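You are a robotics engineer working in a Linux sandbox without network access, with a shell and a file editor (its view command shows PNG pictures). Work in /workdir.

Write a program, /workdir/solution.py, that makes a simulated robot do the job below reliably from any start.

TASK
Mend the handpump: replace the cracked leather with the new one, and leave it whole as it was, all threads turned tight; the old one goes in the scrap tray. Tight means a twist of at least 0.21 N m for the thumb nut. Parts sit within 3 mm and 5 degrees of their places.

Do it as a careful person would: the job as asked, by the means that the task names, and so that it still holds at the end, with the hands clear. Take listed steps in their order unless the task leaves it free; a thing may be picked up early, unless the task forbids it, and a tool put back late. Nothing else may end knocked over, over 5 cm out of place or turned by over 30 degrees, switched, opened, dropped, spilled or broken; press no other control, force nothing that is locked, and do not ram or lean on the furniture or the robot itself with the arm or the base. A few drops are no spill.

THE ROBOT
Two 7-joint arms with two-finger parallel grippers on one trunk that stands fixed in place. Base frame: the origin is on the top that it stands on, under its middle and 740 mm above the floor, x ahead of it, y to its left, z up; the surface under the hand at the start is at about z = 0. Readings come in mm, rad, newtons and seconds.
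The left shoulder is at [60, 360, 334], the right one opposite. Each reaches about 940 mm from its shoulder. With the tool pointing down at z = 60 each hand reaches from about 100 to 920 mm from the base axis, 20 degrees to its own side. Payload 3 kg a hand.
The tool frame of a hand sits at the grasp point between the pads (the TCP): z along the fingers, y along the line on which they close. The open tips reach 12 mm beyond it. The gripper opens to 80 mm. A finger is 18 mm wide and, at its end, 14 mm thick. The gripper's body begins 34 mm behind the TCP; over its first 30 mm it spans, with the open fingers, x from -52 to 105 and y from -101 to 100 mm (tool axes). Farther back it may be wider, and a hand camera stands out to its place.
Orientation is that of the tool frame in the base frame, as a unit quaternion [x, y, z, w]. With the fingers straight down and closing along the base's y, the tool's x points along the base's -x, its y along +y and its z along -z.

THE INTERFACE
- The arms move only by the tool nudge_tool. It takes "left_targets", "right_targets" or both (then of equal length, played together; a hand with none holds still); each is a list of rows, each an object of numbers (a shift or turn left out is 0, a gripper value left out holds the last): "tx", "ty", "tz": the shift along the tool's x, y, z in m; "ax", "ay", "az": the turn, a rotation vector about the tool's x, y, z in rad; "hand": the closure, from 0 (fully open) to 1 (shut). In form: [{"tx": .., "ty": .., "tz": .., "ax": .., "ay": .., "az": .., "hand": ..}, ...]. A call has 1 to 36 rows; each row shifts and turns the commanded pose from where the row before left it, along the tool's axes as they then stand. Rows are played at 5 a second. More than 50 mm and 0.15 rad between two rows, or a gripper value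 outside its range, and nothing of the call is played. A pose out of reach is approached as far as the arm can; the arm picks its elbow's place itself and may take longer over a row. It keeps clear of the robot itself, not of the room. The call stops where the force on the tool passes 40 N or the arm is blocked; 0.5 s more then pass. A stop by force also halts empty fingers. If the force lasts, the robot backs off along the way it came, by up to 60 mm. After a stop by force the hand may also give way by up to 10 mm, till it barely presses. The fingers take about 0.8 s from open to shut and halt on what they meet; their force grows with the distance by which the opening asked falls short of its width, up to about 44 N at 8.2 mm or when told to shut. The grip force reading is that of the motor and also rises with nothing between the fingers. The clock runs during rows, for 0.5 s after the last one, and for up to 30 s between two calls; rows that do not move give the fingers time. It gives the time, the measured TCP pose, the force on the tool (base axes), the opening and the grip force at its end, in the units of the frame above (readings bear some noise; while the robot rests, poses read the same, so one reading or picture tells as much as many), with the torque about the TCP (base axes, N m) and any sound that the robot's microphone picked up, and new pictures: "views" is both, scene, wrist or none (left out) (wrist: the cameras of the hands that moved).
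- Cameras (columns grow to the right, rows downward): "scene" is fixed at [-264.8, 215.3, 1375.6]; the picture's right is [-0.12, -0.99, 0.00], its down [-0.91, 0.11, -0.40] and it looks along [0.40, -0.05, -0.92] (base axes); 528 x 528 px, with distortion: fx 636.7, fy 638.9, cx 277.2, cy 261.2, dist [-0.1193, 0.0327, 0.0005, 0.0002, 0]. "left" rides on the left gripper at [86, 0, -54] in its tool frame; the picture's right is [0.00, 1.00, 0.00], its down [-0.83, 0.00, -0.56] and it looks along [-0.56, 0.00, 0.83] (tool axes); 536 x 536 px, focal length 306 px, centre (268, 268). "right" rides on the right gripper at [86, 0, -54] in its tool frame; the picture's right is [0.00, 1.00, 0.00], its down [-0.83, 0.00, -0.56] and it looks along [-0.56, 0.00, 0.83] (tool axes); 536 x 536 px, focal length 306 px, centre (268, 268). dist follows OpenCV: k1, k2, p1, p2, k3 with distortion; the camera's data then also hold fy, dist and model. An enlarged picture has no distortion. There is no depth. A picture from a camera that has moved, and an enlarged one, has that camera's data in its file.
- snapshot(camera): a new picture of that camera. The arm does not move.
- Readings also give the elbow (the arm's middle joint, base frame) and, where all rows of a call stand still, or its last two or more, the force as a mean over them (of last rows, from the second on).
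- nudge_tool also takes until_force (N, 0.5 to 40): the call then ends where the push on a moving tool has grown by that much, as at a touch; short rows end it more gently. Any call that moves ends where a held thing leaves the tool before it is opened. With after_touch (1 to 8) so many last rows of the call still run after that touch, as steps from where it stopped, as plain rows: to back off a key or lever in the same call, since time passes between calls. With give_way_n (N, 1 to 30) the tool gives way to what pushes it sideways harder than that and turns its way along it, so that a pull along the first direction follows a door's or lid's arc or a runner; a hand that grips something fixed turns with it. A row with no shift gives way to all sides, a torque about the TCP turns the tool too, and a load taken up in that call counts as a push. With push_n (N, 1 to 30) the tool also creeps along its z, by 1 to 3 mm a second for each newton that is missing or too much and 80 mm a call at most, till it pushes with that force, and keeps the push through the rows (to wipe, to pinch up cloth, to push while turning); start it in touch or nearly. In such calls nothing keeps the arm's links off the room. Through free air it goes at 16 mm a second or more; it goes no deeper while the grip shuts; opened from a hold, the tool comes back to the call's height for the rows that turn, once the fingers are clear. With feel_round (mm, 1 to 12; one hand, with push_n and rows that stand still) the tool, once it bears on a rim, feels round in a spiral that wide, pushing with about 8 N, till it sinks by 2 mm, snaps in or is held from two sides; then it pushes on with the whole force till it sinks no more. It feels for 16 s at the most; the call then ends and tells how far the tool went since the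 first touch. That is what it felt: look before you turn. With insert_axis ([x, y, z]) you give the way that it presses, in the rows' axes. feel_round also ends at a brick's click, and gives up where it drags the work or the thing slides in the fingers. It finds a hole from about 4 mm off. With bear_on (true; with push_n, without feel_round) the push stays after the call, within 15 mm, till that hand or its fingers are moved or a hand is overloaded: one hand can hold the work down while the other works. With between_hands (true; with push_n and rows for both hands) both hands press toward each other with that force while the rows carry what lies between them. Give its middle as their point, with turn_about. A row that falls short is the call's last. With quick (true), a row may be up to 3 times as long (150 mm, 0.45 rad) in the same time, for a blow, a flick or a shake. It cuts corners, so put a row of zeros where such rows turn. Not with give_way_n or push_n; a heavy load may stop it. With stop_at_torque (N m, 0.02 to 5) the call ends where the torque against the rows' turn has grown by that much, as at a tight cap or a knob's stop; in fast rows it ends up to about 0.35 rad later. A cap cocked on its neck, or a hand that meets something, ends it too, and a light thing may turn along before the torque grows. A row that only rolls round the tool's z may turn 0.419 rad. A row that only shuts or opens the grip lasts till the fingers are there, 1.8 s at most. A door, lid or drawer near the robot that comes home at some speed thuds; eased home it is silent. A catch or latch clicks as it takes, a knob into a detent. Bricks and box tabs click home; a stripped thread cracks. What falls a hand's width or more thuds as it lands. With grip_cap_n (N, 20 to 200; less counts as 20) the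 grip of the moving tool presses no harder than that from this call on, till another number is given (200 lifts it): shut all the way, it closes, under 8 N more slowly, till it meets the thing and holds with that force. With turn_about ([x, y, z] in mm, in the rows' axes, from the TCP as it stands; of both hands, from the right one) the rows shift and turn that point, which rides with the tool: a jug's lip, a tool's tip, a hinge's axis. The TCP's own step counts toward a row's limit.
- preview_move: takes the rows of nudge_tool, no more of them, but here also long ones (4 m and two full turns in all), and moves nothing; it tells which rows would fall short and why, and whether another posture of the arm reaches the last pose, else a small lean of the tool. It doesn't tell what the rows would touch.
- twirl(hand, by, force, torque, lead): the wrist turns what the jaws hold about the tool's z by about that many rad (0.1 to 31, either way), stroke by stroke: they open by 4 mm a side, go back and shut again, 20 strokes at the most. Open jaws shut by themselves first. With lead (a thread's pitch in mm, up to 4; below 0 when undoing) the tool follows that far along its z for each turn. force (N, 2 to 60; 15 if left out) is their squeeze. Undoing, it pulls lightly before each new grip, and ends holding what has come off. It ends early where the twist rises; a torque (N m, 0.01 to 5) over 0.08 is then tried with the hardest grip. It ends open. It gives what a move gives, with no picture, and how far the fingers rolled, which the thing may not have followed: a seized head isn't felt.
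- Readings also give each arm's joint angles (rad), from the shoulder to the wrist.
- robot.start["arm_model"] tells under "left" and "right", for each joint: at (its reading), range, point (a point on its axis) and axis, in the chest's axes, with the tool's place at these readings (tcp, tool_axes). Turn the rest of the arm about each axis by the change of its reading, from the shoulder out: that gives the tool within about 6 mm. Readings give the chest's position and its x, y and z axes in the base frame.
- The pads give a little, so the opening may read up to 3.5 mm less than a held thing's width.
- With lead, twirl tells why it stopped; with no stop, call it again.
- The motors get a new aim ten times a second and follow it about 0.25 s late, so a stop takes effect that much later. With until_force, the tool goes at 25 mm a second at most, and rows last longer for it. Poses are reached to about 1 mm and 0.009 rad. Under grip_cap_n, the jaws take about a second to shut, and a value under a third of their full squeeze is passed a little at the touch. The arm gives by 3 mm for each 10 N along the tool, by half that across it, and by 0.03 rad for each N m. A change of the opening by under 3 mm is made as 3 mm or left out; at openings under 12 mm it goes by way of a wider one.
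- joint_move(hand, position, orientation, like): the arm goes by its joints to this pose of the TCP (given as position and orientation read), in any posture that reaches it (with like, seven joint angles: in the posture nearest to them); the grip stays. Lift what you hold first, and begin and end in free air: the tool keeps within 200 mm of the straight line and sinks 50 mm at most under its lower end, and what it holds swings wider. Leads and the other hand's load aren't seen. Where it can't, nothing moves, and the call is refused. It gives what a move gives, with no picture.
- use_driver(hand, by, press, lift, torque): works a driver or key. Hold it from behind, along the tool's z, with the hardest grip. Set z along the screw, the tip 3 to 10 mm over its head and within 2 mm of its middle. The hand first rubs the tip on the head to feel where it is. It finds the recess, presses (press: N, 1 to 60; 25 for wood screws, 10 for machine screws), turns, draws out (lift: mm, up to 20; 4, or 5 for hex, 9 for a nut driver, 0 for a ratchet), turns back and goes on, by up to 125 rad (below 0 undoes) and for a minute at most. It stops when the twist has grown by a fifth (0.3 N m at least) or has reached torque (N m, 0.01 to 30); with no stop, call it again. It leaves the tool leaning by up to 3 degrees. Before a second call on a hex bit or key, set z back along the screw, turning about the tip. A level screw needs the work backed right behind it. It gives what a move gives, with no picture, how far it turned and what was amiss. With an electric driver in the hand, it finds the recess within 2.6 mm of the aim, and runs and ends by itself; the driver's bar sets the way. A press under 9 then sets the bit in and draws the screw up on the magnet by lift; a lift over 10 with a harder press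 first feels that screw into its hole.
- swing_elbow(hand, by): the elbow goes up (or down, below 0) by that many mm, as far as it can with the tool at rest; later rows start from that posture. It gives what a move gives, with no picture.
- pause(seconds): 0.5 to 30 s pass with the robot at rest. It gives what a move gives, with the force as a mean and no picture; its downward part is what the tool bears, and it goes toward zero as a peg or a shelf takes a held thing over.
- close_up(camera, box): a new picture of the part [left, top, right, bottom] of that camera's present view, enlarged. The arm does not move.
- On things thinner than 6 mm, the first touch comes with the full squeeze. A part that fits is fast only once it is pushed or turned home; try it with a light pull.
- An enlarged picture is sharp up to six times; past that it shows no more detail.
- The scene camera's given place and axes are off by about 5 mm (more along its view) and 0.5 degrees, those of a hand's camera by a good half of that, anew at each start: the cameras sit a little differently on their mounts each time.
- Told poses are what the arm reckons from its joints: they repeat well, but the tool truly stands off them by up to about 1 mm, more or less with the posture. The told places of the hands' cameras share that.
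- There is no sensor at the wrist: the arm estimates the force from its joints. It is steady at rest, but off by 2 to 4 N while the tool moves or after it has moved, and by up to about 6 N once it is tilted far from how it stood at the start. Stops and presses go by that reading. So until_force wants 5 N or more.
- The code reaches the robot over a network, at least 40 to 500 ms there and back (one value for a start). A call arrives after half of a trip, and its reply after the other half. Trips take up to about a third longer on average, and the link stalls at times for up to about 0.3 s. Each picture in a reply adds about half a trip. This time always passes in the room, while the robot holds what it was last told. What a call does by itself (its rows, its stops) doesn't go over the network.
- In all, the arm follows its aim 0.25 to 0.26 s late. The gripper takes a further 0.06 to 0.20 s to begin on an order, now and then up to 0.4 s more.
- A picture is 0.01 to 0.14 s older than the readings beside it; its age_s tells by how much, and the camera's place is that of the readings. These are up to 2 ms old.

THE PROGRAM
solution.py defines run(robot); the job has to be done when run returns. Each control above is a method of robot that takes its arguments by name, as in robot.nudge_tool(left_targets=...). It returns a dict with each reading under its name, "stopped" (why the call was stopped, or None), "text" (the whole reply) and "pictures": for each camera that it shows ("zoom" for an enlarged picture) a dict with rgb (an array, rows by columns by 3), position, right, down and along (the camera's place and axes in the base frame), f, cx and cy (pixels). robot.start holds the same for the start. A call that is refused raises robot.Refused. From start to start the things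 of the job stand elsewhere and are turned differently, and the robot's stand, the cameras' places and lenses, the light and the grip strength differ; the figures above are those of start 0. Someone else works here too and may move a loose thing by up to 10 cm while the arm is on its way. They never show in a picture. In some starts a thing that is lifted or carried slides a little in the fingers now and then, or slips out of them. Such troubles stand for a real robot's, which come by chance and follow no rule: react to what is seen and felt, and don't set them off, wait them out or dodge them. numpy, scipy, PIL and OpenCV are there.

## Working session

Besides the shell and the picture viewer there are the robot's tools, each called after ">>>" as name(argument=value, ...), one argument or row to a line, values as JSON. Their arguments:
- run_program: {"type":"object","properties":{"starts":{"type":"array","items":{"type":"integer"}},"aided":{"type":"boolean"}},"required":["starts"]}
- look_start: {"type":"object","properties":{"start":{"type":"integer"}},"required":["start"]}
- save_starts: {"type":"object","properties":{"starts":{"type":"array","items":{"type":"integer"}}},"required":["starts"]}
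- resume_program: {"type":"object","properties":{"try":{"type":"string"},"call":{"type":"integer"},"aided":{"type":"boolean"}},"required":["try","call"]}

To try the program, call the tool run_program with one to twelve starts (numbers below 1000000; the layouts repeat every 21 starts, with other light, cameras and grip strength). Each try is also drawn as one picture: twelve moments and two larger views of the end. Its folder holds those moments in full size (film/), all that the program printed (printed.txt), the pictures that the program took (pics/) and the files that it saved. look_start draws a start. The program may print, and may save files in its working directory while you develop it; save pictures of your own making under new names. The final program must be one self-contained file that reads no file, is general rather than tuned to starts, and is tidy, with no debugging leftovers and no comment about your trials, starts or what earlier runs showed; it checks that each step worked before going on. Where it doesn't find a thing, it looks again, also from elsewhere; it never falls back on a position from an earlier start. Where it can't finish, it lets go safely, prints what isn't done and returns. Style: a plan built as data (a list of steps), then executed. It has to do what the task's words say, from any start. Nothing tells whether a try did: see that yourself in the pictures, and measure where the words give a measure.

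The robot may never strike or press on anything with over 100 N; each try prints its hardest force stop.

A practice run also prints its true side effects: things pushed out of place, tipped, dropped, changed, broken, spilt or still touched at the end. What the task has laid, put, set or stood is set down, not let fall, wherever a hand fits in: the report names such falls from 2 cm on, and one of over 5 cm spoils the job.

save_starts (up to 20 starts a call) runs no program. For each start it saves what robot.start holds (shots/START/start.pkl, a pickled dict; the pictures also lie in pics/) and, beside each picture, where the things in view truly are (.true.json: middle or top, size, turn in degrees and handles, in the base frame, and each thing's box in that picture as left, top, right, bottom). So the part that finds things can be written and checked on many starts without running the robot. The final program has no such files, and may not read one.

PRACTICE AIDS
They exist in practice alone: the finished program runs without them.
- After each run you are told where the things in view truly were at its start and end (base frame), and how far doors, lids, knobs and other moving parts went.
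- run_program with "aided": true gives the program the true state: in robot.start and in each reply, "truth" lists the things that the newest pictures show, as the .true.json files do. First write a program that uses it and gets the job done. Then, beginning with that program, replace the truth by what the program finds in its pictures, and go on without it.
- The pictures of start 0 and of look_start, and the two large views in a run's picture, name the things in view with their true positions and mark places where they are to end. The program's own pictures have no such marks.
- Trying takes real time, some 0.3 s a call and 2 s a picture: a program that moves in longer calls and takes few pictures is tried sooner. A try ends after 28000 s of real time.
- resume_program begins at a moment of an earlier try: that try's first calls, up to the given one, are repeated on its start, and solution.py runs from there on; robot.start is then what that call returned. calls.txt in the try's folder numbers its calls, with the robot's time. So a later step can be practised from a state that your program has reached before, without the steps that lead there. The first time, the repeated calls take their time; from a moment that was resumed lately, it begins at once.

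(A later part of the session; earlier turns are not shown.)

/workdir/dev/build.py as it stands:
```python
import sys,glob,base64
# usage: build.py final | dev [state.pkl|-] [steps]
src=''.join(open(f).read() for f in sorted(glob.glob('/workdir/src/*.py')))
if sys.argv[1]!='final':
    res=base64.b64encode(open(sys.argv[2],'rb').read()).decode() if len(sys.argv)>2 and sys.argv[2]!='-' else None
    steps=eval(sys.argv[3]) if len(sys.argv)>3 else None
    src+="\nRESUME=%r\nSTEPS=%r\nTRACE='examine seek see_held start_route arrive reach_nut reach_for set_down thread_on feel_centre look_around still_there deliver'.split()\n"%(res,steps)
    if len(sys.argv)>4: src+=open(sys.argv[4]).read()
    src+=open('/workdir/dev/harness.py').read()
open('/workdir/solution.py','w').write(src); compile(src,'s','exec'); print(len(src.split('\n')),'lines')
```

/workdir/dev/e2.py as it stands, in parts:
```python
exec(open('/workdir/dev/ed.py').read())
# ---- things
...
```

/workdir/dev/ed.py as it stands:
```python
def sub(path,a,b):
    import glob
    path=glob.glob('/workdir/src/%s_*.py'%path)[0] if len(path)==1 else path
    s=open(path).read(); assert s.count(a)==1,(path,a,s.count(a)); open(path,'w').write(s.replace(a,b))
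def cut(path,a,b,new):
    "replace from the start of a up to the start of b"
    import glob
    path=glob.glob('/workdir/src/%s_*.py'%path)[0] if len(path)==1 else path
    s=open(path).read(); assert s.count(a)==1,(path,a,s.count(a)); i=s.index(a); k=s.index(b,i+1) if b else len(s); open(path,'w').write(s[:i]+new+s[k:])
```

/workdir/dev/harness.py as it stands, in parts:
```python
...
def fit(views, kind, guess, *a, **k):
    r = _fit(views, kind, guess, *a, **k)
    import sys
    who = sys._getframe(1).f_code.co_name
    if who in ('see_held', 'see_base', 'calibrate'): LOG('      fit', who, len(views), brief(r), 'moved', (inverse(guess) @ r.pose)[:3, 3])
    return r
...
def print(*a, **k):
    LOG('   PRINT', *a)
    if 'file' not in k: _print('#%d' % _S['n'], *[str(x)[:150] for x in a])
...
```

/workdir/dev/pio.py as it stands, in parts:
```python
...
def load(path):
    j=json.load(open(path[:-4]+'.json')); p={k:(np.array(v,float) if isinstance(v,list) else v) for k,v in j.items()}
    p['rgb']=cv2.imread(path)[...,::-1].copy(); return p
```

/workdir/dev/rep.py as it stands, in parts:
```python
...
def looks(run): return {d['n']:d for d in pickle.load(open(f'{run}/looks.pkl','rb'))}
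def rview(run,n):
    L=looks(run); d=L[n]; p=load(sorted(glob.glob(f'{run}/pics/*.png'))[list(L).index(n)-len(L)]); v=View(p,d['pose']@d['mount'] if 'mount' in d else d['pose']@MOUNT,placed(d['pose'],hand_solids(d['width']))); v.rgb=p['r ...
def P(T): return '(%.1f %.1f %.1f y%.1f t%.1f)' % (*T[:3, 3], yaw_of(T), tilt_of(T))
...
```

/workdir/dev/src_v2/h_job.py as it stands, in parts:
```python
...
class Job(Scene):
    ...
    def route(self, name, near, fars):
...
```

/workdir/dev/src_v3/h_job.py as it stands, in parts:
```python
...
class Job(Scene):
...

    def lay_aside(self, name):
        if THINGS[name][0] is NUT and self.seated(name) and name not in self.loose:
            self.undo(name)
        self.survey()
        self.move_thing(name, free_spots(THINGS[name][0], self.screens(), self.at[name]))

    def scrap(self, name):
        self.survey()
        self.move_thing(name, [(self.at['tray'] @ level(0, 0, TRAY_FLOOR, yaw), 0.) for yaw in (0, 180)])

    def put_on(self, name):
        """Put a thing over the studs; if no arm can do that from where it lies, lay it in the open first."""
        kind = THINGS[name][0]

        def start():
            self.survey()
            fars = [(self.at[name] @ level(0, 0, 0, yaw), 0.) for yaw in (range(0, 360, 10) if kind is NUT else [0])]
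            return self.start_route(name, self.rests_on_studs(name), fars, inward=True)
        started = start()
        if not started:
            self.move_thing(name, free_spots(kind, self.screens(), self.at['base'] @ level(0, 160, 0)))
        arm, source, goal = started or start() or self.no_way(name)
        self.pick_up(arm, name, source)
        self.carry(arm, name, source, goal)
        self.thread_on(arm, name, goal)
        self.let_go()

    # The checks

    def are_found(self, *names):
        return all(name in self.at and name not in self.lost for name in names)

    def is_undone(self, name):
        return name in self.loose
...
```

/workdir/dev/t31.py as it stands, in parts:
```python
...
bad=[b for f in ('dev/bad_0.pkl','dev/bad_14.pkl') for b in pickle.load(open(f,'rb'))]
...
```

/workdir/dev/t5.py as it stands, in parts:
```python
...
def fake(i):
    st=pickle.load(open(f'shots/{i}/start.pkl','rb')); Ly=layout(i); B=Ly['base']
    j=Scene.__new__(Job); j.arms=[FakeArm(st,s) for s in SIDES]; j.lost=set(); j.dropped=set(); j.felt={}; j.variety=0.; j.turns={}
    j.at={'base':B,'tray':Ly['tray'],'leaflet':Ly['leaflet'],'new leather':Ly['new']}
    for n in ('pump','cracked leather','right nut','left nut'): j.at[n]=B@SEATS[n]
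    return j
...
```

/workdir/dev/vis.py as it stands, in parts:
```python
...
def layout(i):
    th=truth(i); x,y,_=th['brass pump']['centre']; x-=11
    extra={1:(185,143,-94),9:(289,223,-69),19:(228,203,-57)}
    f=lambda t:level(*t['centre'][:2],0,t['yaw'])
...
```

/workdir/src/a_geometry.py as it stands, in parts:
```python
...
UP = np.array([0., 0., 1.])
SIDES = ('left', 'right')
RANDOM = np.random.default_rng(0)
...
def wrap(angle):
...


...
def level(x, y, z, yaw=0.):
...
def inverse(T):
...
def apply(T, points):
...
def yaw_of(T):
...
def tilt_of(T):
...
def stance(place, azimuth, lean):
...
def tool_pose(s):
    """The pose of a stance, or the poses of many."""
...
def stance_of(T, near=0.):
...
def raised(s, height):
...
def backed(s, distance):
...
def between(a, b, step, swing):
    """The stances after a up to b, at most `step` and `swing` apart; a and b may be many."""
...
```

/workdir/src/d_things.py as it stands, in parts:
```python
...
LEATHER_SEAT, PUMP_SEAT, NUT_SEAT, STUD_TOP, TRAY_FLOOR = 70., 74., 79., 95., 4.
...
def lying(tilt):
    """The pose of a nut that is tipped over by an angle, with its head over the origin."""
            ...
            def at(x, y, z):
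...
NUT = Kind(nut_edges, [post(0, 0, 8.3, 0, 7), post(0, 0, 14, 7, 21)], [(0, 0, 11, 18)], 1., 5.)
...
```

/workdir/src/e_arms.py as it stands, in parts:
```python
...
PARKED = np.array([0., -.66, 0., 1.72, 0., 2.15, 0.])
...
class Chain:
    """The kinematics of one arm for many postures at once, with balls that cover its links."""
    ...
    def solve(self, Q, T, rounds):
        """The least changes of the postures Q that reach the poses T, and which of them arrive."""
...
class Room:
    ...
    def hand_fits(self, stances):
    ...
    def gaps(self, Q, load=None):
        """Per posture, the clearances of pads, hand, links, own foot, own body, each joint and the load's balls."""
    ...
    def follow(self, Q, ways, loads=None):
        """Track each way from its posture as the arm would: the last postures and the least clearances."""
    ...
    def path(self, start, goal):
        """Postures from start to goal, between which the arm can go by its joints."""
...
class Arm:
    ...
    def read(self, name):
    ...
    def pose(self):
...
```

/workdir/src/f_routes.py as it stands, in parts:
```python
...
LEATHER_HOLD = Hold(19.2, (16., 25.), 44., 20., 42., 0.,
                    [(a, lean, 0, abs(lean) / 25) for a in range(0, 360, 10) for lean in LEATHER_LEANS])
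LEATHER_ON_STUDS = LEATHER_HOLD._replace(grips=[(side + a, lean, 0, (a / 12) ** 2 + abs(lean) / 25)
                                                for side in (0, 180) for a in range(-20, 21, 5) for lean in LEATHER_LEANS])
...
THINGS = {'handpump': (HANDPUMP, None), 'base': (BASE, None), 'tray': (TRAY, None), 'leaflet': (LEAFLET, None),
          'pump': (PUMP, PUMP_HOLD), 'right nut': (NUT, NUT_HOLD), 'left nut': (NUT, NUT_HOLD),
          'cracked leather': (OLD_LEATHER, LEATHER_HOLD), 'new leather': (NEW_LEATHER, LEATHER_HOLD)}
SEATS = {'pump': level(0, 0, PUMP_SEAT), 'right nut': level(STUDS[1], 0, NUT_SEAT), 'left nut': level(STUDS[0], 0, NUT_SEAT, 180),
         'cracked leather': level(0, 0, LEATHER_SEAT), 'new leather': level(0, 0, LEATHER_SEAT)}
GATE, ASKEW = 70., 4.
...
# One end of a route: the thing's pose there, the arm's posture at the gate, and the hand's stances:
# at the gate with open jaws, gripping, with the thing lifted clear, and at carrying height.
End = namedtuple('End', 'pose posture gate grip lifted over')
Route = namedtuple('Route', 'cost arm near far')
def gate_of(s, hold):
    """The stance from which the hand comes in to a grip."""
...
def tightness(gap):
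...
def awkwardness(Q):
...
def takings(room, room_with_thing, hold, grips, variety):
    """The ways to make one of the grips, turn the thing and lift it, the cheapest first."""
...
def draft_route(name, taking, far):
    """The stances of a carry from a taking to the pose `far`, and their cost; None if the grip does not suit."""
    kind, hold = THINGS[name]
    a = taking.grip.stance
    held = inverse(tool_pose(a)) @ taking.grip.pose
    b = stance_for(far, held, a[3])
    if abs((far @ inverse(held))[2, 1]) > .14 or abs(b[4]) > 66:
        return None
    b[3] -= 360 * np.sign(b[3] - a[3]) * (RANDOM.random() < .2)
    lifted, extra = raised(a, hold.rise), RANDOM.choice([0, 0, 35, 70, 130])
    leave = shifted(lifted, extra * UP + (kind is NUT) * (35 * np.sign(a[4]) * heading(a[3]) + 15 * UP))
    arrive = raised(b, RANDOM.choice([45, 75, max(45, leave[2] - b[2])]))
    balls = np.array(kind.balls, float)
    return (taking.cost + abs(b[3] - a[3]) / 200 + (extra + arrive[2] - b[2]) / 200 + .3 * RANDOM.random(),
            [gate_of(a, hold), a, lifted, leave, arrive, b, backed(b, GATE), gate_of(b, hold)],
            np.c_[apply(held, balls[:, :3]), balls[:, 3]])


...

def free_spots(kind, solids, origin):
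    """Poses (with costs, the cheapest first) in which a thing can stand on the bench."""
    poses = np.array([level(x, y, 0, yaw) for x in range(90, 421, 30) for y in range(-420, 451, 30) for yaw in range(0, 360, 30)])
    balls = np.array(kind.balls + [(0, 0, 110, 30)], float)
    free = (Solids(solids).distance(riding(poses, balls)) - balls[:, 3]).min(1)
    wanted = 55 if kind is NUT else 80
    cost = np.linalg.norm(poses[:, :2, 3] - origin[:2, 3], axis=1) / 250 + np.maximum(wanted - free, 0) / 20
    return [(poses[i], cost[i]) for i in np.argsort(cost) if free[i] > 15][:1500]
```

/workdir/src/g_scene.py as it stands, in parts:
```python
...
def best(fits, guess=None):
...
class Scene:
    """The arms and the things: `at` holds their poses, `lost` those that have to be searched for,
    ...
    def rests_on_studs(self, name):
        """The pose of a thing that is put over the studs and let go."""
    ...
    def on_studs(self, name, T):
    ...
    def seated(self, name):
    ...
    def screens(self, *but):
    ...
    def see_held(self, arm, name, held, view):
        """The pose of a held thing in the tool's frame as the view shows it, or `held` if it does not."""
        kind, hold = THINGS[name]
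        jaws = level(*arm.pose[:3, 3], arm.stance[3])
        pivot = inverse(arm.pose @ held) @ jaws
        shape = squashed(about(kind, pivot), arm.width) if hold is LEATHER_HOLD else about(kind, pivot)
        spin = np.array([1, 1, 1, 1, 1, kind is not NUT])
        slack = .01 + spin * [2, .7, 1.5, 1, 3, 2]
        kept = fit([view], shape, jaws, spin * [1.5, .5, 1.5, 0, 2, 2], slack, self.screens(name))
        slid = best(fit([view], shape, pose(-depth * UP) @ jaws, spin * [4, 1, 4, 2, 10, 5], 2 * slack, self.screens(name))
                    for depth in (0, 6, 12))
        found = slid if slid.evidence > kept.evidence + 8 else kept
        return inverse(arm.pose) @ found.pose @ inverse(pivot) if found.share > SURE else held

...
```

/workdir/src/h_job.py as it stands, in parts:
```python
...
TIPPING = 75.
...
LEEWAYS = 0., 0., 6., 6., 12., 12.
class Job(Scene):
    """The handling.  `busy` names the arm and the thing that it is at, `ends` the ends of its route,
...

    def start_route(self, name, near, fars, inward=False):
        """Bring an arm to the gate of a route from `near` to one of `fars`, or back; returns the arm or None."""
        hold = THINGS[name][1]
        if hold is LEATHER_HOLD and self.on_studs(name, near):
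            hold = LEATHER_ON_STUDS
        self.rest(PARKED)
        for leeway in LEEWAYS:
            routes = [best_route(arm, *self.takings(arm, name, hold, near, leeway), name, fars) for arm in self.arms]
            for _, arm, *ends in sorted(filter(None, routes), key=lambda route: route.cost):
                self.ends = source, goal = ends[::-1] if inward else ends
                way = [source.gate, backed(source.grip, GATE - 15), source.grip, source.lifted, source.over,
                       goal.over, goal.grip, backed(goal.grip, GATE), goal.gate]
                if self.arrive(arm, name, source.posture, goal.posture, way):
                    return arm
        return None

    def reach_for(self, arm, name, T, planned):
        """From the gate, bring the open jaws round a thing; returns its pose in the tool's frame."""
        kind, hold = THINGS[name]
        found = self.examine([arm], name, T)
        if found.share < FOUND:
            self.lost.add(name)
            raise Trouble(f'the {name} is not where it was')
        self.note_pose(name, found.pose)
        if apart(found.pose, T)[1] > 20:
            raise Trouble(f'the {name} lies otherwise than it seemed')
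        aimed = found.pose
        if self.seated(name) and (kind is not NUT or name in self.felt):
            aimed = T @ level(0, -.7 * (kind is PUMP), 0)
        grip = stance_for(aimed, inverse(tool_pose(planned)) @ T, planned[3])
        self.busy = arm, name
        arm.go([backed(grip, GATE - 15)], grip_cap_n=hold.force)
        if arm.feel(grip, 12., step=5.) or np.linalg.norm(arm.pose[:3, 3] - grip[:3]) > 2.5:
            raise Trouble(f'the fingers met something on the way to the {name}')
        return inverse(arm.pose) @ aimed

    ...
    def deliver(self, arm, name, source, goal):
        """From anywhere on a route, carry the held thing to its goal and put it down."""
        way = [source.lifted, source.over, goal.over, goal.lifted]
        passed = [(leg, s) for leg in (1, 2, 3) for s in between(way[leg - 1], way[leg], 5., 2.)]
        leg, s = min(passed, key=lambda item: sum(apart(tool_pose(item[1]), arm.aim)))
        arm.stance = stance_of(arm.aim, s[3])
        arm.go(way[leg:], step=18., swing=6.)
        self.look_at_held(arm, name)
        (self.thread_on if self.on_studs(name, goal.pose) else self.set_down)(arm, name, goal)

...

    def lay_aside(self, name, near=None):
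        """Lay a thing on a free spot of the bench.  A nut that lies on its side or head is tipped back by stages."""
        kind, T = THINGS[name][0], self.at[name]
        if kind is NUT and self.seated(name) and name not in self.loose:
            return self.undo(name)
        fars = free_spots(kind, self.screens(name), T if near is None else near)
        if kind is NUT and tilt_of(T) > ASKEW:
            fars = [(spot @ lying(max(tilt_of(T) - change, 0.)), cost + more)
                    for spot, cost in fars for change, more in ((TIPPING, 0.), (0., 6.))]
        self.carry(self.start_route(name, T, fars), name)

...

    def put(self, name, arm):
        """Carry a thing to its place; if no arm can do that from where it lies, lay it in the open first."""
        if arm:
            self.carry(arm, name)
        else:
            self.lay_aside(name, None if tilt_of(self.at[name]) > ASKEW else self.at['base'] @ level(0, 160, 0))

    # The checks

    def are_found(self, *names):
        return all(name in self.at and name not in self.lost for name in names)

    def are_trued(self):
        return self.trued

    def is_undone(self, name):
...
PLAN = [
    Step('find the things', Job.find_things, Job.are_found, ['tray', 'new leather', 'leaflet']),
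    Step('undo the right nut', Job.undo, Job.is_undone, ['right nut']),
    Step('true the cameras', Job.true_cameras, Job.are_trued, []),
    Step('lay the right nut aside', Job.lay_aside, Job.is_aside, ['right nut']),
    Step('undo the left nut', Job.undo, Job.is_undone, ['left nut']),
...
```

```bash
cd /workdir && export OMP_NUM_THREADS=1; sed -n '/^--- 6/,/^--- 7/p' dev/t5a.txt; cat > dev/t34.py <<'E'
__name__='x'; exec(open('/workdir/dev/t5.py').read())
from collections import Counter
NM='pads hand links foot body q1 q2 q3 q4 q5 q6 q7 load loadarm'.split()
def why(j,arm,name,near,fars,lw=0.,n=600):
    hold=THINGS[name][1]
    if hold is LEATHER_HOLD and j.on_studs(name,near): hold=LEATHER_ON_STUDS
    room,tk=j.takings(arm,name,hold,near,lw); C=Counter()
    if not tk: print(arm.side,'no takings'); return
    print(arm.side,'takings',len(tk),Counter((int(wrap(t.grip.stance[3])//45*45),int(t.grip.stance[4])) for t in tk).most_common(8))
    for _ in range(n):
        t=tk[int(len(tk)*RANDOM.random()**2.5)]; far=fars[int(len(fars)*RANDOM.random()**2)][0]; d=draft_route(name,t,far)
        if not d: C['nodraft']+=1; continue
        way=np.array(d[1]); bad=[k for k in range(3,8) if not room.hand_fits(way[k][None])[0]]
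        if bad: C['fit%d'%bad[0]]+=1; continue
        Q=t.last[None]; res=None
        for leg in range(2,7):
            for s in between(way[leg],way[leg+1],25.,10.):
                a,ok=room.chain.solve(Q,tool_pose(s[None]),3)
                g=room.gaps(a,d[2][None] if leg==3 else None)[0]
                if g.min()<0: res='%d:%s'%(leg,NM[g.argmin()]); break
                if not ok[0] or np.abs(a-Q).max()>.4: res='%d:ik'%leg; break
                Q=a
            if res: break
        C[res or 'OK']+=1
    print('   ',C.most_common())
E
cat > dev/t35.py <<'E'
exec(open('/workdir/dev/t34.py').read())
j=fake(6); at=j.at
for n in ('pump','right nut','left nut'): at.pop(n)
for a in j.arms: why(j,a,'cracked leather',at['cracked leather'],[(at['tray']@level(0,0,4,y),0) for y in (0,180)])
at.pop('cracked leather')
for T in (at['new leather'],level(240,-180,0,60)):
  print(P(T))
  for a in j.arms: why(j,a,'new leather',j.rests_on_studs('new leather'),[(T,0)])
E
python3 dev/t35.py
```

```text
--- 6 [136. -20.] [  75. -217.]
turn r l n111 c6.2 [-60.  25.] h27 p3 | r n0
turn l l n2 c7.5 [66. 38.] h27 p5 | r n220 c4.3 [78. 25.] h40 p3
right n 0 l c4.0 [254, 16] [-70.  25.] far [ 150. -180.  -10.] path 2 4 t 5 1
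left nu 0 r c2.4 [73, 288] [400.  25.] far [270.  90. 370.] path 3 3 t 3 0
pump    0 l c3.8 [10, 14] [ 45. -55.] far [420. 210.  45.] path 4 5 t 3 1
cracked 0 r c5.0 [190, 118] [-100.  -25.] far [ 237.  291. -128.] path NOPATH NOPATH t 10 26
  relay [49, 0] ('left', np.float64(7.2), array([58., 16.]), '(240.0 -180.0 0.0 y60.0 t0.0)')
new lea 1 l c6.2 [161, 126, 175, 136, 224, 149, 223, 150, 241, 158, 243, 162] [-110.  -12.] far [ 240. -180.   40.] path 4 4 t 109 1
pump    1 l c1.7 [6, 22] [ 45. -55.] far [420. 210.  45.] path 4 5 t 13 1
left nu 1 r c1.3 [67, 292] [90. 25.] far [270.  90.  80.] path 3 2 t 3 0
right n 1 l c1.7 [241, 20] [-70.  25.] far [ 150. -180.  -10.] path 3 2 t 5 0
--- 7 [186.  30.] [ 181. -163.]
left takings 199 [((90, -25), 26), ((-90, 22), 21), ((90, -12), 20), ((-90, 16), 17), ((45, -25), 17), ((-90, 10), 14), ((90, 0), 13), ((-90, 0), 12)]
    [('3:load', 205), ('3:q4', 153), ('fit5', 100), ('3:body', 73), ('3:q7', 24), ('2:links', 22), ('3:q2', 11), ('3:links', 4), ('2:ik', 3), ('3:q1', 2), ('3:q3', 1), ('3:ik', 1), ('2:q7', 1)]
right takings 139 [((-135, -25), 21), ((-90, -12), 17), ((-135, -12), 17), ((45, 16), 15), ((45, 22), 15), ((45, 10), 12), ((-90, -25), 12), ((90, 10), 8)]
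    [('fit4', 411), ('fit5', 123), ('3:load', 24), ('3:links', 11), ('OK', 9), ('3:hand', 5), ('5:ik', 5), ('4:links', 4), ('3:q7', 3), ('3:ik', 2), ('2:links', 1), ('3:q3', 1), ('2:ik', 1)]
(75.0 -217.0 0.0 y-32.0 t0.0)
left takings 177 [((90, -25), 20), ((90, -12), 18), ((-90, 16), 18), ((-90, 22), 16), ((45, -25), 14), ((-90, 10), 11), ((45, -12), 11), ((-90, 0), 10)]
    [('fit4', 600)]
right takings 122 [((-135, -25), 17), ((-90, -12), 14), ((45, 10), 14), ((-135, -12), 14), ((45, 22), 14), ((45, 16), 12), ((90, 16), 8), ((-90, -25), 8)]
    [('3:load', 240), ('3:links', 164), ('3:q4', 91), ('2:links', 64), ('3:q7', 34), ('2:ik', 5), ('3:body', 1), ('3:q5', 1)]
(240.0 -180.0 0.0 y60.0 t0.0)
left takings 178 [((90, -25), 27), ((-90, 16), 24), ((-90, 22), 22), ((90, -12), 17), ((45, 0), 12), ((45, -25), 11), ((90, 0), 10), ((-90, 10), 9)]
    [('fit5', 413), ('fit4', 185), ('3:load', 1), ('3:links', 1)]
right takings 119 [((-135, -25), 19), ((-135, -12), 16), ((45, 16), 16), ((-90, -12), 15), ((45, 22), 12), ((45, 10), 9), ((90, 10), 7), ((90, 22), 6)]
    [('fit5', 554), ('fit4', 15), ('3:links', 12), ('3:load', 10), ('3:q4', 7), ('3:q7', 2)]
```

```bash
cd /workdir && export OMP_NUM_THREADS=1; python3 - <<'E'
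exec(open('dev/ed.py').read())
sub('f',"""# at the gate with open jaws, gripping, with the thing lifted clear, and at carrying height.
End = namedtuple('End', 'pose posture gate grip lifted over')""","""# at the gate with open jaws, gripping, with the thing lifted clear, at carrying height, and midway.
End = namedtuple('End', 'pose posture gate grip lifted over via')""")
cut('f',"    balls = np.array(kind.balls, float)\n    return (taking.cost","def free_spots",'''    detour = RANDOM.choice([0, 1]) * RANDOM.uniform([-30, -90, 0, -40, 0], [150, 90, 110, 40, 0])
    cost = (abs(b[3] - a[3]) + extra + arrive[2] - b[2] + np.linalg.norm(detour)) / 200 + .3 * RANDOM.random()
    way = [gate_of(a, hold), a, lifted, leave, (leave + arrive) / 2 + detour, arrive, b, backed(b, GATE), gate_of(b, hold)]
    balls = np.array(kind.balls, float)
    return taking.cost + cost, way, np.c_[apply(held, balls[:, :3]), balls[:, 3]]


def find_routes(arm, room, taken, name, fars):
    """Some cheap routes from one of the takings to one of `fars` (pose, cost), the cheapest first."""
    drafts = []
    for _ in range(3000 if taken and fars else 0):
        taking = taken[int(len(taken) * RANDOM.random() ** 2.5)]
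        far, far_cost = fars[int(len(fars) * RANDOM.random() ** 2)]
        draft = draft_route(name, taking, far)
        if draft:
            drafts.append((draft[0] + far_cost, *draft[1:], taking.first, taking.last, taking.grip.pose, far))
    drafts.sort(key=lambda draft: draft[0])
    for batch in filter(None, (drafts[a:b] for a, b in itertools.pairwise((0, 200, 500, 1000, 1800, 3000)))):
        costs, ways, loads, firsts, Q, nears, poses = (np.array(part) for part in zip(*batch))
        live = np.flatnonzero(np.all([room.hand_fits(ways[:, k]) for k in range(3, 9)], 0))
        gaps = np.full(len(batch), 50.)
        for legs, loaded in ((slice(2, 4), False), (slice(3, 6), True), (slice(5, 9), False)):
            Q[live], gap = room.follow(Q[live], ways[live, legs], loads[live] if loaded else None)
            gaps[live], live = np.minimum(gaps[live], gap), live[gap > 0]
        if len(live):
            costs += tightness(gaps) + awkwardness(Q)
            return [Route(costs[i], arm, End(nears[i], firsts[i], *ways[i, :5]),
                          End(poses[i], Q[i], *ways[i, [8, 6]], raised(ways[i, 6], 33), *ways[i, [5, 4]]))
                    for i in live[np.argsort(costs[live])]]
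    return []


''')
cut('h',"    def start_route(","    def reach_for(",'''    def routes(self, name, near, fars, leeway=0.):
        """For each arm, the routes of a thing between the pose `near` and one of `fars`."""
        hold = THINGS[name][1]
        if hold is LEATHER_HOLD and self.on_studs(name, near):
            hold = LEATHER_ON_STUDS
        self.rest(PARKED)
        return [find_routes(arm, *self.takings(arm, name, hold, near, leeway), name, fars) for arm in self.arms]

    def start_route(self, name, near, fars, inward=False):
        """Bring an arm to the gate of a route from `near` to one of `fars`, or back; returns the arm or None."""
        for leeway in LEEWAYS:
            options = [routes[0] for routes in self.routes(name, near, fars, leeway) if routes]
            for _, arm, *ends in sorted(options, key=lambda route: route.cost):
                self.ends = source, goal = ends[::-1] if inward else ends
                way = [source.gate, backed(source.grip, GATE - 15), source.grip, source.lifted, source.over,
                       source.via, goal.over, goal.grip, backed(goal.grip, GATE), goal.gate]
                if self.arrive(arm, name, source.posture, goal.posture, way):
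                    return arm
        return None

''')
sub('h',"""        way = [source.lifted, source.over, goal.over, goal.lifted]
        passed = [(leg, s) for leg in (1, 2, 3) for s""","""        way = [source.lifted, source.over, source.via, goal.over, goal.lifted]
        passed = [(leg, s) for leg in range(1, len(way)) for s""")
cut('h',"    def lay_aside(","    # The checks",'''    def lay_aside(self, name):
        """Lay a thing on a free spot of the bench.  A nut that lies on its side or head is tipped back by stages."""
        kind, T = THINGS[name][0], self.at[name]
        if kind is NUT and self.seated(name) and name not in self.loose:
            return self.undo(name)
        fars = free_spots(kind, self.screens(name), T)
        if kind is NUT and tilt_of(T) > ASKEW:
            fars = [(spot @ lying(max(tilt_of(T) - change, 0.)), cost + more)
                    for spot, cost in fars for change, more in ((TIPPING, 0.), (0., 6.))]
        self.carry(self.start_route(name, T, fars), name)

    def relay(self, name, goal):
        """Lay a thing that no arm can carry to its goal on a spot from where one can."""
        spots = free_spots(THINGS[name][0], self.screens(name), self.at[name])
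        fars = [(route.far.pose, route.cost) for routes in self.routes(name, goal, spots) for route in routes]
        arm = self.start_route(name, self.at[name], sorted(fars, key=lambda far: far[1]))
        self.carry(arm, name) if arm else self.lay_aside(name)

    def scrap(self, name):
        fars = [(self.at['tray'] @ level(0, 0, TRAY_FLOOR, way + yaw), abs(yaw) / 30)
                for yaw in sorted(range(-24, 25, 6), key=abs) for way in (0, 180)]
        arm = self.start_route(name, self.at[name], fars)
        self.carry(arm, name) if arm else self.relay(name, fars[0][0])

    def put_on(self, name):
        T, goal = self.at[name], self.rests_on_studs(name)
        if tilt_of(T) > ASKEW:
            return self.lay_aside(name)
        fars = [(T @ level(0, 0, 0, yaw), 0.) for yaw in (range(0, 360, 10) if THINGS[name][0] is NUT else [0])]
        arm = self.start_route(name, goal, fars, inward=True)
        self.carry(arm, name) if arm else self.relay(name, goal)

''')
E
cat > dev/t5.py <<'E'
exec(open('/workdir/dev/rep.py').read())
import os; SEED=int(os.environ.get('SEED',0)); RANDOM=np.random.default_rng(SEED)
class FakeArm:
    def __init__(s,st,side): s.side=side; s.chain=Chain(st,side); s.joints=PARKED.copy(); s.width=80.
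class Fake(Job):
    def rest(s,p): pass
    def undo(s,name): s.loose.add(name)
    def takings(s,*a):
        r=Job.takings(s,*a); s.ns.append(len(r[1])); return r
    def arrive(s,arm,name,first,last,way):
        op=THINGS[name][1].opening
        try: s.paths=len(s.room(arm,op,name).path(last,PARKED)),len(s.room(arm,op).path(PARKED,first))
        except Trouble: s.ns.append('NOPATH'); return False
        return True
    def routes(s,*a):
        s.last=Job.routes(s,*a); return s.last
    def carry(s,arm,name):
        if not arm: print(name,'NO ROUTE',s.ns); s.ns=[]; return
        a,b=s.ends; c=s.last[arm is s.arms[1]][0].cost
        print('%-9s'%name[:9],arm.side[0],'c%.1f'%c,s.ns,a.grip[[0,1,3,4]].round(),b.grip[[0,1,3,4]].round(),'via' if np.abs((a.over+b.over)/2-a.via).max()>1 else '','path',*s.paths,'t %.0f'%(time.time()-s.t),flush=True)
        s.at[name]=b.pose; s.ns=[]; s.t=time.time()
def fake(i):
    st=pickle.load(open(f'shots/{i}/start.pkl','rb')); Ly=layout(i); B=Ly['base']
    j=Scene.__new__(Fake); j.arms=[FakeArm(st,s) for s in SIDES]; j.lost=set(); j.dropped=set(); j.felt={}; j.variety=0.; j.turns={}; j.loose=set(SEATS); j.ns=[]; j.t=time.time()
    j.at={'base':B,'tray':Ly['tray'],'leaflet':Ly['leaflet'],'new leather':Ly['new']}
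    for n in ('pump','cracked leather','right nut','left nut'): j.at[n]=B@SEATS[n]
    return j
def do(j,step):
    for k in range(5):
        if step.check(j,*step.things): return
        step.action(j,*step.things)
    print('FAILED',step.title)
if __name__=='__main__':
  for i in map(int,sys.argv[1:]):
    j=fake(i); at=j.at
    print('---',i,at['base'][:2,3],at['new leather'][:2,3])
    for step in PLAN:
        if step.action in (Job.lay_aside,Job.scrap,Job.put_on):
            if 'nut' in step.things[0] and step.action is Job.lay_aside: at[step.things[0]]=j.rests_on_studs(step.things[0])
            do(j,step)
E
python3 --version; (timeout 1500 python3 dev/t5.py 6 1 3 5 0 2 4 7 8 9 10 > dev/t5a.txt 2>&1 &) ; (timeout 1500 python3 dev/t5.py 14 15 16 17 18 19 20 11 12 13 > dev/t5b.txt 2>&1 &); sleep 480; head -44 dev/t5a.txt; head -40 dev/t5b.txt
```

```text
Python 3.13.15
--- 6 [136. -20.] [  75. -217.]
right nut l c4.4 [252, 16] [136. -82. -80.  25.] [ 150. -180.  -20.   25.]  path 5 3 t 15
left nut  r c2.0 [66, 330] [136.  42.  90.  25.] [300. 120.  90.  25.]  path 4 2 t 7
pump      l c4.0 [9, 16] [136. -20.  45. -48.] [420. 210.  45. -48.]  path 5 5 t 7
cracked l r c3.6 [175, 128] [136. -20. -95. -12.] [ 237.  291. -147.  -12.] via path 3 2 t 33
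new leath l c10.5 [180, 133, 183, 108, 251, 161, 230, 147, 251, 155, 228, 174, 182, 126, 46, 0] [  75. -217.   68.   16.] [420. 450.  40.  16.] via path 3 2 t 143
new leath l c2.6 [178, 129] [420. 450. 125.   0.] [136. -20.  95.   0.] via path 4 4 t 30
pump      r c2.0 [3, 24] [420. 210. -60. -48.] [136. -20. -60. -48.]  path 3 5 t 14
left nut  r c1.2 [61, 328] [300. 120.  90.  25.] [136.  42.  90.  25.]  path 2 3 t 4
right nut l c1.8 [258, 19] [ 150. -180.  -10.   25.] [136. -82. -70.  25.]  path 2 3 t 8
--- 1 [186. -70.] [ 120. -231.]
right nut l c2.3 [266, 55] [ 186. -132.  -50.   25.] [ 270. -240.   10.   25.]  path 3 5 t 5
left nut  r c1.9 [221, 380] [186.  -8. 100.  25.] [330.  30. 100.  25.]  path 3 2 t 6
pump      r c3.1 [20, 116] [186. -70. -90. -55.] [420. 180.   0. -55.]  path 3 2 t 4
cracked l r c2.2 [383, 155] [186. -70.  90.  10.] [185. 143.  86.  10.]  path 3 3 t 10
new leath l c6.9 [424, 182, 413, 179, 398, 177, 393, 176, 416, 174] [ 120. -231.   14.   22.] [186. -70. -70.  22.] via path 3 4 t 97
pump      r c1.5 [14, 107] [420. 180.   0. -55.] [186. -70. -90. -55.]  path 2 3 t 8
left nut  r c1.1 [227, 387] [330.  30.  90.  25.] [186.  -8.  90.  25.]  path 2 3 t 7
right nut l c1.5 [275, 47] [ 270. -240.  -20.   25.] [ 186. -132.  -50.   25.]  path 3 4 t 6
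--- 3 [186.  30.] [  90. -187.]
right nut l c1.9 [398, 141] [186. -32. -90.  25.] [ 270. -180.  -90.   25.]  path 4 2 t 6
left nut  r c1.9 [101, 329] [186.  92.  90.  25.] [360.  90.  90.  25.]  path 3 2 t 5
pump      r c3.8 [79, 26] [186.  30. -90. -48.] [ 300. -390. -120.  -48.]  path 4 2 t 5
cracked l r c1.5 [207, 306] [186.  30. -90.   0.] [331. 333. -59.   0.]  path 3 2 t 7
new leath l c5.3 [212, 313] [  90. -187.  -45.  -25.] [186.  30.  75. -25.]  path 3 5 t 25
pump      r c1.5 [98, 30] [ 300. -390. -120.  -48.] [186.  30. -90. -48.]  path 2 2 t 7
left nut  r c1.1 [103, 306] [360.  90.  90.  25.] [186.  92.  90.  25.]  path 3 3 t 5
right nut l c1.1 [410, 134] [ 270. -180.  -90.   25.] [186. -32. -90.  25.]  path 2 3 t 5
--- 5 [136. -20.] [  -2. -198.]
right nut l c2.7 [279, 15] [136. -82. -80.  25.] [ 180. -210.   10.   25.]  path 3 4 t 3
left nut  r c2.5 [68, 326] [136.  42.  90.  25.] [150. 150.  30.  25.]  path 3 2 t 3
--- 10 [186.  30.] [ 156. -145.]
turn r l n387 c4.3 [-72.  25.] h45 p3 | r n14 c7.7 [-42.  38.] h27 p6
turn l l n2 c9.3 [72. 38.] h21 p5 | r n222 c4.3 [78. 25.] h40 p3
right n 0 l c4.9 [387, 146] [-70.  25.] far [ 120. -210.   80.] path 4 4 t 13 1
left nu 0 r c2.4 [105, 286] [90. 25.] far [420. 150.  90.] path 2 4 t 5 1
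pump    0 l c3.1 [72, 33] [ 90. -55.] far [390. 450.  90.] path 2 2 t 5 0
cracked 0 r c1.6 [197, 308] [-90.   0.] far [264. 240. -62.] path 2 4 t 10 0
new lea 1 l c2.2 [198, 314] [90.  0.] far [ 156. -145.  -64.] path 6 2 t 18 1
pump    1 l c1.0 [65, 23] [ 90. -55.] far [390. 450.  90.] path 2 2 t 6 0
left nu 1 r c1.1 [99, 289] [90. 25.] far [420. 150.  90.] path 4 2 t 6 0
right n 1 l c1.7 [391, 131] [-90.  25.] far [ 120. -210.   20.] path 3 3 t 9 1
--- 14 [186.  30.] [ 116. -194.]
right nut l c2.9 [345, 111, 'NOPATH', 340, 98] [186. -32. -70.  25.] [ 210. -150. -100.   25.]  path 4 3 t 44
left nut  r c2.5 [96, 304] [186.  92.  90.  25.] [390.  30.  30.  25.]  path 3 2 t 7
pump      l c3.3 [81, 28] [186.  30.  90. -55.] [270. 450. 150. -55.]  path 4 2 t 9
cracked l r c1.4 [206, 278] [186.  30. -90.   0.] [ 339.  215. -125.    0.]  path 3 2 t 10
new leath l c6.1 [206, 288] [ 116. -194.  -48.  -25.] [186.  30.  75. -25.] via path 2 6 t 30
pump      l c1.2 [84, 29] [270. 450. 150. -55.] [186.  30.  90. -55.]  path 2 4 t 5
left nut  r c1.3 [96, 302] [390.  30.  40.  25.] [186.  92.  90.  25.]  path 3 3 t 5
right nut l c1.7 [360, 99] [ 210. -150. -100.   25.] [186. -32. -90.  25.]  path 3 6 t 9
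--- 15 [136.  80.] [ 170. -113.]
right nut r c3.0 [372, 131] [136.  18. -80.  25.] [ 270.   30. -110.   25.]  path 4 4 t 6
left nut  r c2.5 [0, 165] [136. 142. 400.  25.] [270. 150. 370.  25.]  path 4 3 t 3
pump      l c3.5 [61, 3] [136.  80.  90. -55.] [420. 390. 270. -55.]  path 3 2 t 4
cracked l r c6.8 [104, 213, 97, 197, 97, 260] [ 136.   80. -105.  -25.] [241. 350. 108. -25.] via path 4 2 t 35
new leath l c2.4 [83, 201] [ 170. -113.  -43.   10.] [136.  80. -90.  10.]  path 3 3 t 22
pump      l c1.8 [65, 1] [420. 390. 270. -55.] [136.  80.  90. -55.]  path 2 3 t 12
left nut  r c1.6 [0, 157] [270. 150. 380.  25.] [136. 142. 410.  25.]  path 4 4 t 3
right nut l c4.0 [322, 144, 371, 145] [270.  30.  70. -45.] [136.  18. 150. -45.]  path 3 3 t 24
--- 16 [136.  80.] [  78. -171.]
right nut l c2.0 [363, 147] [136.  18. -90.  25.] [210. -90. -60.  25.]  path 4 2 t 5
left nut  r c2.2 [0, 157] [136. 142. 410.  25.] [270. 150. 380.  25.]  path 3 4 t 3
pump      l c3.6 [60, 3] [136.  80.  90. -55.] [300.  30.  60. -55.]  path 2 2 t 4
cracked l r c1.5 [90, 184] [136.  80. -90.   0.] [ 308.  334. -120.    0.]  path 3 2 t 9
new leath r c8.3 [109, 193, 102, 193, 109, 253, 99, 249, 104, 271] [  78. -171. -146.  -38.] [ 136.   80. -110.  -38.] via path 3 2 t 115
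pump      l c1.1 [58, 4] [300.  30.  60. -55.] [136.  80.  90. -55.]  path 2 2 t 4
left nut  r c1.5 [0, 136] [270. 150. 390.  25.] [136. 142. 410.  25.]  path 4 3 t 3
right nut l c1.3 [362, 146] [210. -90. -60.  25.] [136.  18. -90.  25.]  path 2 3 t 8
--- 17 [136. -20.] [   7. -177.]
right nut l c2.6 [250, 15] [136. -82. -70.  25.] [ 180. -210.  -10.   25.] via path 3 2 t 4
left nut  r c2.0 [75, 333] [136.  42.  90.  25.] [300.  30.  60.  25.]  path 3 2 t 4
pump      r c4.1 [9, 24] [136. -20. -90. -48.] [420.  90. -90. -48.]  path 4 2 t 4
cracked l r c2.2 [177, 123] [136. -20.  85.  10.] [278. 275.  96.  10.]  path 3 2 t 14
new leath l c3.5 [192, 118, 199, 146, 209, 161] [   7. -177.  117.    0.] [136. -20.  80.   0.]  path 3 6 t 68
pump      r c1.6 [9, 19] [420.  90. -60. -48.] [136. -20. -60. -48.]  path 3 3 t 4
```

```bash
cd /workdir && export OMP_NUM_THREADS=1; pkill -f t5.py; python3 - <<'E'
exec(open('dev/ed.py').read())
sub('f',"range(-420, 451, 30)","range(-420, 391, 30)")
E
cat > dev/t36.py <<'E'
exec(open('/workdir/dev/rep.py').read())
class LogArm:
    def __init__(s,d,st): s.pose=d['pose']; s.width=d['width']; s.stance=stance_of(s.pose); s.chain=Chain(st,d['side'])
def scene(run,d):
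    st=pickle.load(open('shots/%s/start.pkl'%run.split('start')[1],'rb'))
    j=Scene.__new__(Job); j.arms=[LogArm(dict(d,side=s),st) for s in SIDES]; j.at=dict(d['at']); j.lost=set(); j.dropped=set(); j.felt={}
    return j
if __name__=='__main__':
 rng=np.random.default_rng(0)
 for run in sorted(glob.glob('runs/023_start*'))[int(sys.argv[1])::2]:
  L=looks(run); last=None
  for n,d in L.items():
    for t in d['truth'] or []:
        name={'brass pump':'pump','thumb nut':'left nut'}.get(t['name'],t['name'])
        if name not in SEATS or 'centre' not in t: continue
        kind,hold=THINGS[name]
        if not hold.widths[0]<d['width']<hold.widths[1]: continue
        T=level(*t['centre'],t['yaw'])@level(*(-np.array({'pump':(0,11,82),'left nut':(0,0,10.5)}.get(name,(0,0,11)),float)))
        if np.linalg.norm(apply(T,hold.height*UP)-d['pose'][:3,3])>20: continue
        key=name,round(T[2,3]/15)
        if key==last: continue
        last=key; j=scene(run,d); arm=LogArm(d,pickle.load(open('shots/0/start.pkl','rb')))
        for k in list(j.at):
            if 'nut' in k and kind is NUT: j.at.pop(k)
        G=level(*(d['pose'][:3,3]-hold.height*UP),yaw_of(T)+rng.normal(0,1)); v=rview(run,n); t0=time.time()
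        held=inverse(d['pose'])@G; F=d['pose']@j.see_held(arm,name,held,v)
        print(run[-2:],n,name[:5],'w%.1f'%d['width'],'true-guess',(T-G)[:3,3].round(1),'t%d'%t['tilt'],'| fit-true',(F-T)[:3,3].round(1),'y%.1f t%.1f'%(wrap(yaw_of(F)-yaw_of(T))*(kind is not NUT),tilt_of(F)),'KEPT' if np.allclose(F,G) else '','%.1fs'%(time.time()-t0),flush=True)
E
(python3 dev/t36.py 0 > dev/a.txt 2>&1 &); python3 dev/t36.py 1 2>&1 | sed -e 's/  */ /g' | head -70
```

```text
t1 104 left w26.9 true-guess [0.2 1.2 0.6] t0 | fit-true [ 0.4 1.8 -1.2] y0.0 t5.3 0.2s
t1 208 pump w51.9 true-guess [-1. 0.3 3.1] t0 | fit-true [ 1.2 -0.1 0.5] y0.3 t0.1 0.3s
t1 291 crack w21.4 true-guess [-0.5 0. 0.4] t0 | fit-true [ 0.6 0. -0.4] y-0.1 t0.5 0.3s
t1 391 new l w19.1 true-guess [ 0.4 -0.5 -0.1] t0 | fit-true [-1.1 1.5 -0.6] y-0.9 t2.8 0.2s
t1 450 new l w19.1 true-guess [ 1.3 -1.2 0.3] t3 | fit-true [-1.3 1. -0.3] y-0.1 t4.3 0.2s
t1 474 new l w18.7 true-guess [0.6 0.9 0.3] t0 | fit-true [-0.5 -0.2 0.4] y0.2 t0.4 0.3s
t1 502 pump w51.9 true-guess [-0.4 0.3 2.9] t0 | fit-true [-0.3 1.4 0.5] y0.6 t0.4 0.4s
t1 504 pump w51.9 true-guess [ 0.1 -0.3 3.7] t1 | fit-true [-0.1 -0.7 -0.4] y0.4 t1.1 0.2s
t1 530 left w26.9 true-guess [0.4 2.1 0.3] t0 | fit-true [-0.2 0.9 1.1] y-0.0 t0.3 0.2s
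15 89 left w26.7 true-guess [-0.3 -0.3 -0.4] t0 | fit-true [-0.6 1.8 -0. ] y-0.0 t4.4 0.2s
15 214 pump w51.6 true-guess [ 0.3 -0.2 2.9] t0 | fit-true [-0.5 -0.8 0.2] y-0.3 t0.4 0.4s
15 238 crack w20.8 true-guess [ 0.1 -0.3 1. ] t0 | fit-true [-0. 0.8 0.6] y-1.5 t2.7 0.3s
15 264 new l w18.9 true-guess [0.7 0.6 0.7] t0 | fit-true [-0.7 0.3 -0.3] y-0.3 t0.0 0.3s
15 316 pump w51.8 true-guess [-0.6 -0.2 3.4] t0 | fit-true [-0.2 -1.6 0.6] y-0.5 t0.3 0.4s
15 318 pump w51.8 true-guess [0. 0.3 3.6] t1 | fit-true [-0.5 -0.3 0.1] y0.1 t0.6 0.4s
15 358 pump w51.6 true-guess [0.2 0.6 3. ] t0 | fit-true [-0.4 -0.4 0.9] y0.3 t0.2 0.4s
15 360 pump w51.6 true-guess [-0.2 1.4 3.4] t1 | fit-true [ 0.8 -0.4 0.6] y0.3 t0.8 0.4s
15 395 pump w51.8 true-guess [-0.3 0. 3.3] t0 | fit-true [-0.3 -1.8 1. ] y-1.8 t0.7 0.3s
15 397 pump w51.8 true-guess [-1. 0.3 2.5] t1 | fit-true [1.7 2.8 0.2] y1.0 t2.3 0.3s
15 430 left w26.7 true-guess [0.7 1. 0.1] t0 | fit-true [-2.4 -2. -1.6] y0.0 t7.4 0.2s
19 106 left w27.0 true-guess [-0.2 0.1 0.4] t0 | fit-true [-1. 1.5 -0.8] y-0.0 t4.9 0.2s
19 206 pump w51.4 true-guess [-0.4 0.2 3.5] t0 | fit-true [-0.7 0.7 -1.5] y-0.0 t0.4 0.4s
19 234 crack w18.9 true-guess [0.3 0.3 0.4] t1 | fit-true [-1. 0.4 -0.5] y-0.3 t0.6 0.3s
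19 301 new l w18.9 true-guess [ 0. 0.9 -0.1] t0 | fit-true [-0.1 -1.1 1.6] y0.3 t2.1 0.3s
19 381 pump w51.8 true-guess [-0.1 0.2 2.2] t0 | fit-true [-0.5 1.1 -0. ] y0.2 t0.3 0.5s
19 383 pump w51.8 true-guess [ 0.5 -0.9 2.8] t1 | fit-true [-0.1 0.5 -0.6] y0.3 t0.8 0.4s
19 421 left w26.6 true-guess [ 0.1 0.3 -0.2] t0 | fit-true [-0.2 0.9 1.1] y-0.0 t0.3 0.2s
t9 90 left w26.5 true-guess [-1. 0.3 0.4] t0 | fit-true [ 0.5 1.7 -0.9] y-0.0 t5.8 0.2s
t9 183 pump w51.8 true-guess [0.7 0.5 1. ] t2 | fit-true [ 1.4 -2.5 0.5] y0.2 t1.9 0.4s
t9 206 crack w18.5 true-guess [ 0. -0.3 0.5] t0 | fit-true [-0.1 1.2 0.1] y0.4 t0.1 0.3s
t9 231 new l w18.5 true-guess [-0.2 0.2 -1.7] t0 | fit-true [0.5 0.9 0. ] y0.8 t0.5 0.4s
t9 268 pump w52.0 true-guess [1.2 2.3 3.1] t3 | fit-true [ 0.6 -0.5 0.5] y-5.1 t1.0 0.5s
t9 270 pump w52.0 true-guess [1.1 3.4 3.6] t3 | fit-true [ 2.4 -0.1 0.1] y-3.3 t2.2 0.4s
t9 327 pump w51.8 true-guess [0.4 1.9 4.2] t2 | fit-true [ 3.9 -1.7 0.3] y-0.5 t2.5 0.3s
t9 350 pump w51.8 true-guess [-1.1 -1.6 3.3] t0 | fit-true [ 1.2 -0.4 0.3] y-0.5 t0.4 0.3s
t9 352 pump w51.8 true-guess [-0.9 -1.7 3.6] t1 | fit-true [1.2 0.7 0. ] y0.2 t0.9 0.3s
t9 409 pump w51.5 true-guess [-1.1 -2. 4.1] t0 | fit-true [0.9 0.9 0.3] y0.3 t0.4 0.3s
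t9 432 pump w51.8 true-guess [-0.8 -0.2 2.7] t0 | fit-true [ 0.8 -1.7 1.3] y-0.3 t0.1 0.4s
t9 434 pump w51.8 true-guess [-0.8 -0.4 2.7] t1 | fit-true [ 1. -0.4 1.2] y-0.3 t0.6 0.4s
t9 491 pump w51.8 true-guess [-1.6 -1.4 3.8] t0 | fit-true [ 0.2 -0.5 -0.1] y-0.2 t0.2 0.3s
t9 516 pump w51.8 true-guess [-1.4 -1.3 3.4] t0 | fit-true [ 1.1 -0.2 0.5] y-0.2 t0.3 0.4s
t9 518 pump w51.8 true-guess [-1.1 -1. 3. ] t0 | fit-true [1.4 0.1 0.8] y-0.3 t0.8 0.4s
t9 539 pump w51.8 true-guess [-2.2 -0.6 4.1] t0 | fit-true [ 2. -1. 0.2] y0.3 t0.5 0.4s
```

```bash
cd /workdir && export OMP_NUM_THREADS=1; python3 - <<'E'
exec(open('dev/ed.py').read())
sub('g',"""        spin = np.array([1, 1, 1, 1, 1, kind is not NUT])
        slack = .01 + spin * [2, .7, 1.5, 1, 3, 2]
        kept = fit([view], shape, jaws, spin * [1.5, .5, 1.5, 0, 2, 2], slack, self.screens(name))
        slid = best(fit([view], shape, pose(-depth * UP) @ jaws, spin * [4, 1, 4, 2, 10, 5], 2 * slack, self.screens(name))""",
"""        free = np.array([.5, .5, 1, 0, 0, 0] if kind is NUT else 6 * [1])
        slack = .01 + free * [2, .7, 1.5, 1, 3, 2]
        kept = fit([view], shape, jaws, free * [1.5, .5, 1.5, 0, 2, 2], slack, self.screens(name))
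        slid = best(fit([view], shape, pose(-depth * UP) @ jaws, free * [4, 1, 4, 2, 10, 5], 2 * slack, self.screens(name))""")
E
python3 dev/t36.py 1 2>&1 | sed -e 's/  */ /g' | grep left; python3 dev/build.py dev
```

```text
t1 104 left w26.9 true-guess [0.2 1.2 0.6] t0 | fit-true [ 0. -0.8 0.3] y0.0 t0.0 0.2s
t1 530 left w26.9 true-guess [0.4 2.1 0.3] t0 | fit-true [-0.3 0.1 1. ] y-0.0 t0.0 0.2s
15 89 left w26.7 true-guess [-0.3 -0.3 -0.4] t0 | fit-true [0.3 0.3 0.4] y-0.0 t0.0 KEPT 0.2s
15 430 left w26.7 true-guess [0.7 1. 0.1] t0 | fit-true [0.5 0.4 0.9] y0.0 t0.0 0.2s
19 106 left w27.0 true-guess [-0.2 0.1 0.4] t0 | fit-true [ 0.4 -0.4 0.6] y-0.0 t0.0 0.2s
19 421 left w26.6 true-guess [ 0.1 0.3 -0.2] t0 | fit-true [-0.3 0.6 1.1] y-0.0 t0.0 0.2s
t9 90 left w26.5 true-guess [-1. 0.3 0.4] t0 | fit-true [ 1.7 -0.7 0.9] y-0.0 t0.0 0.2s
1836 lines
```

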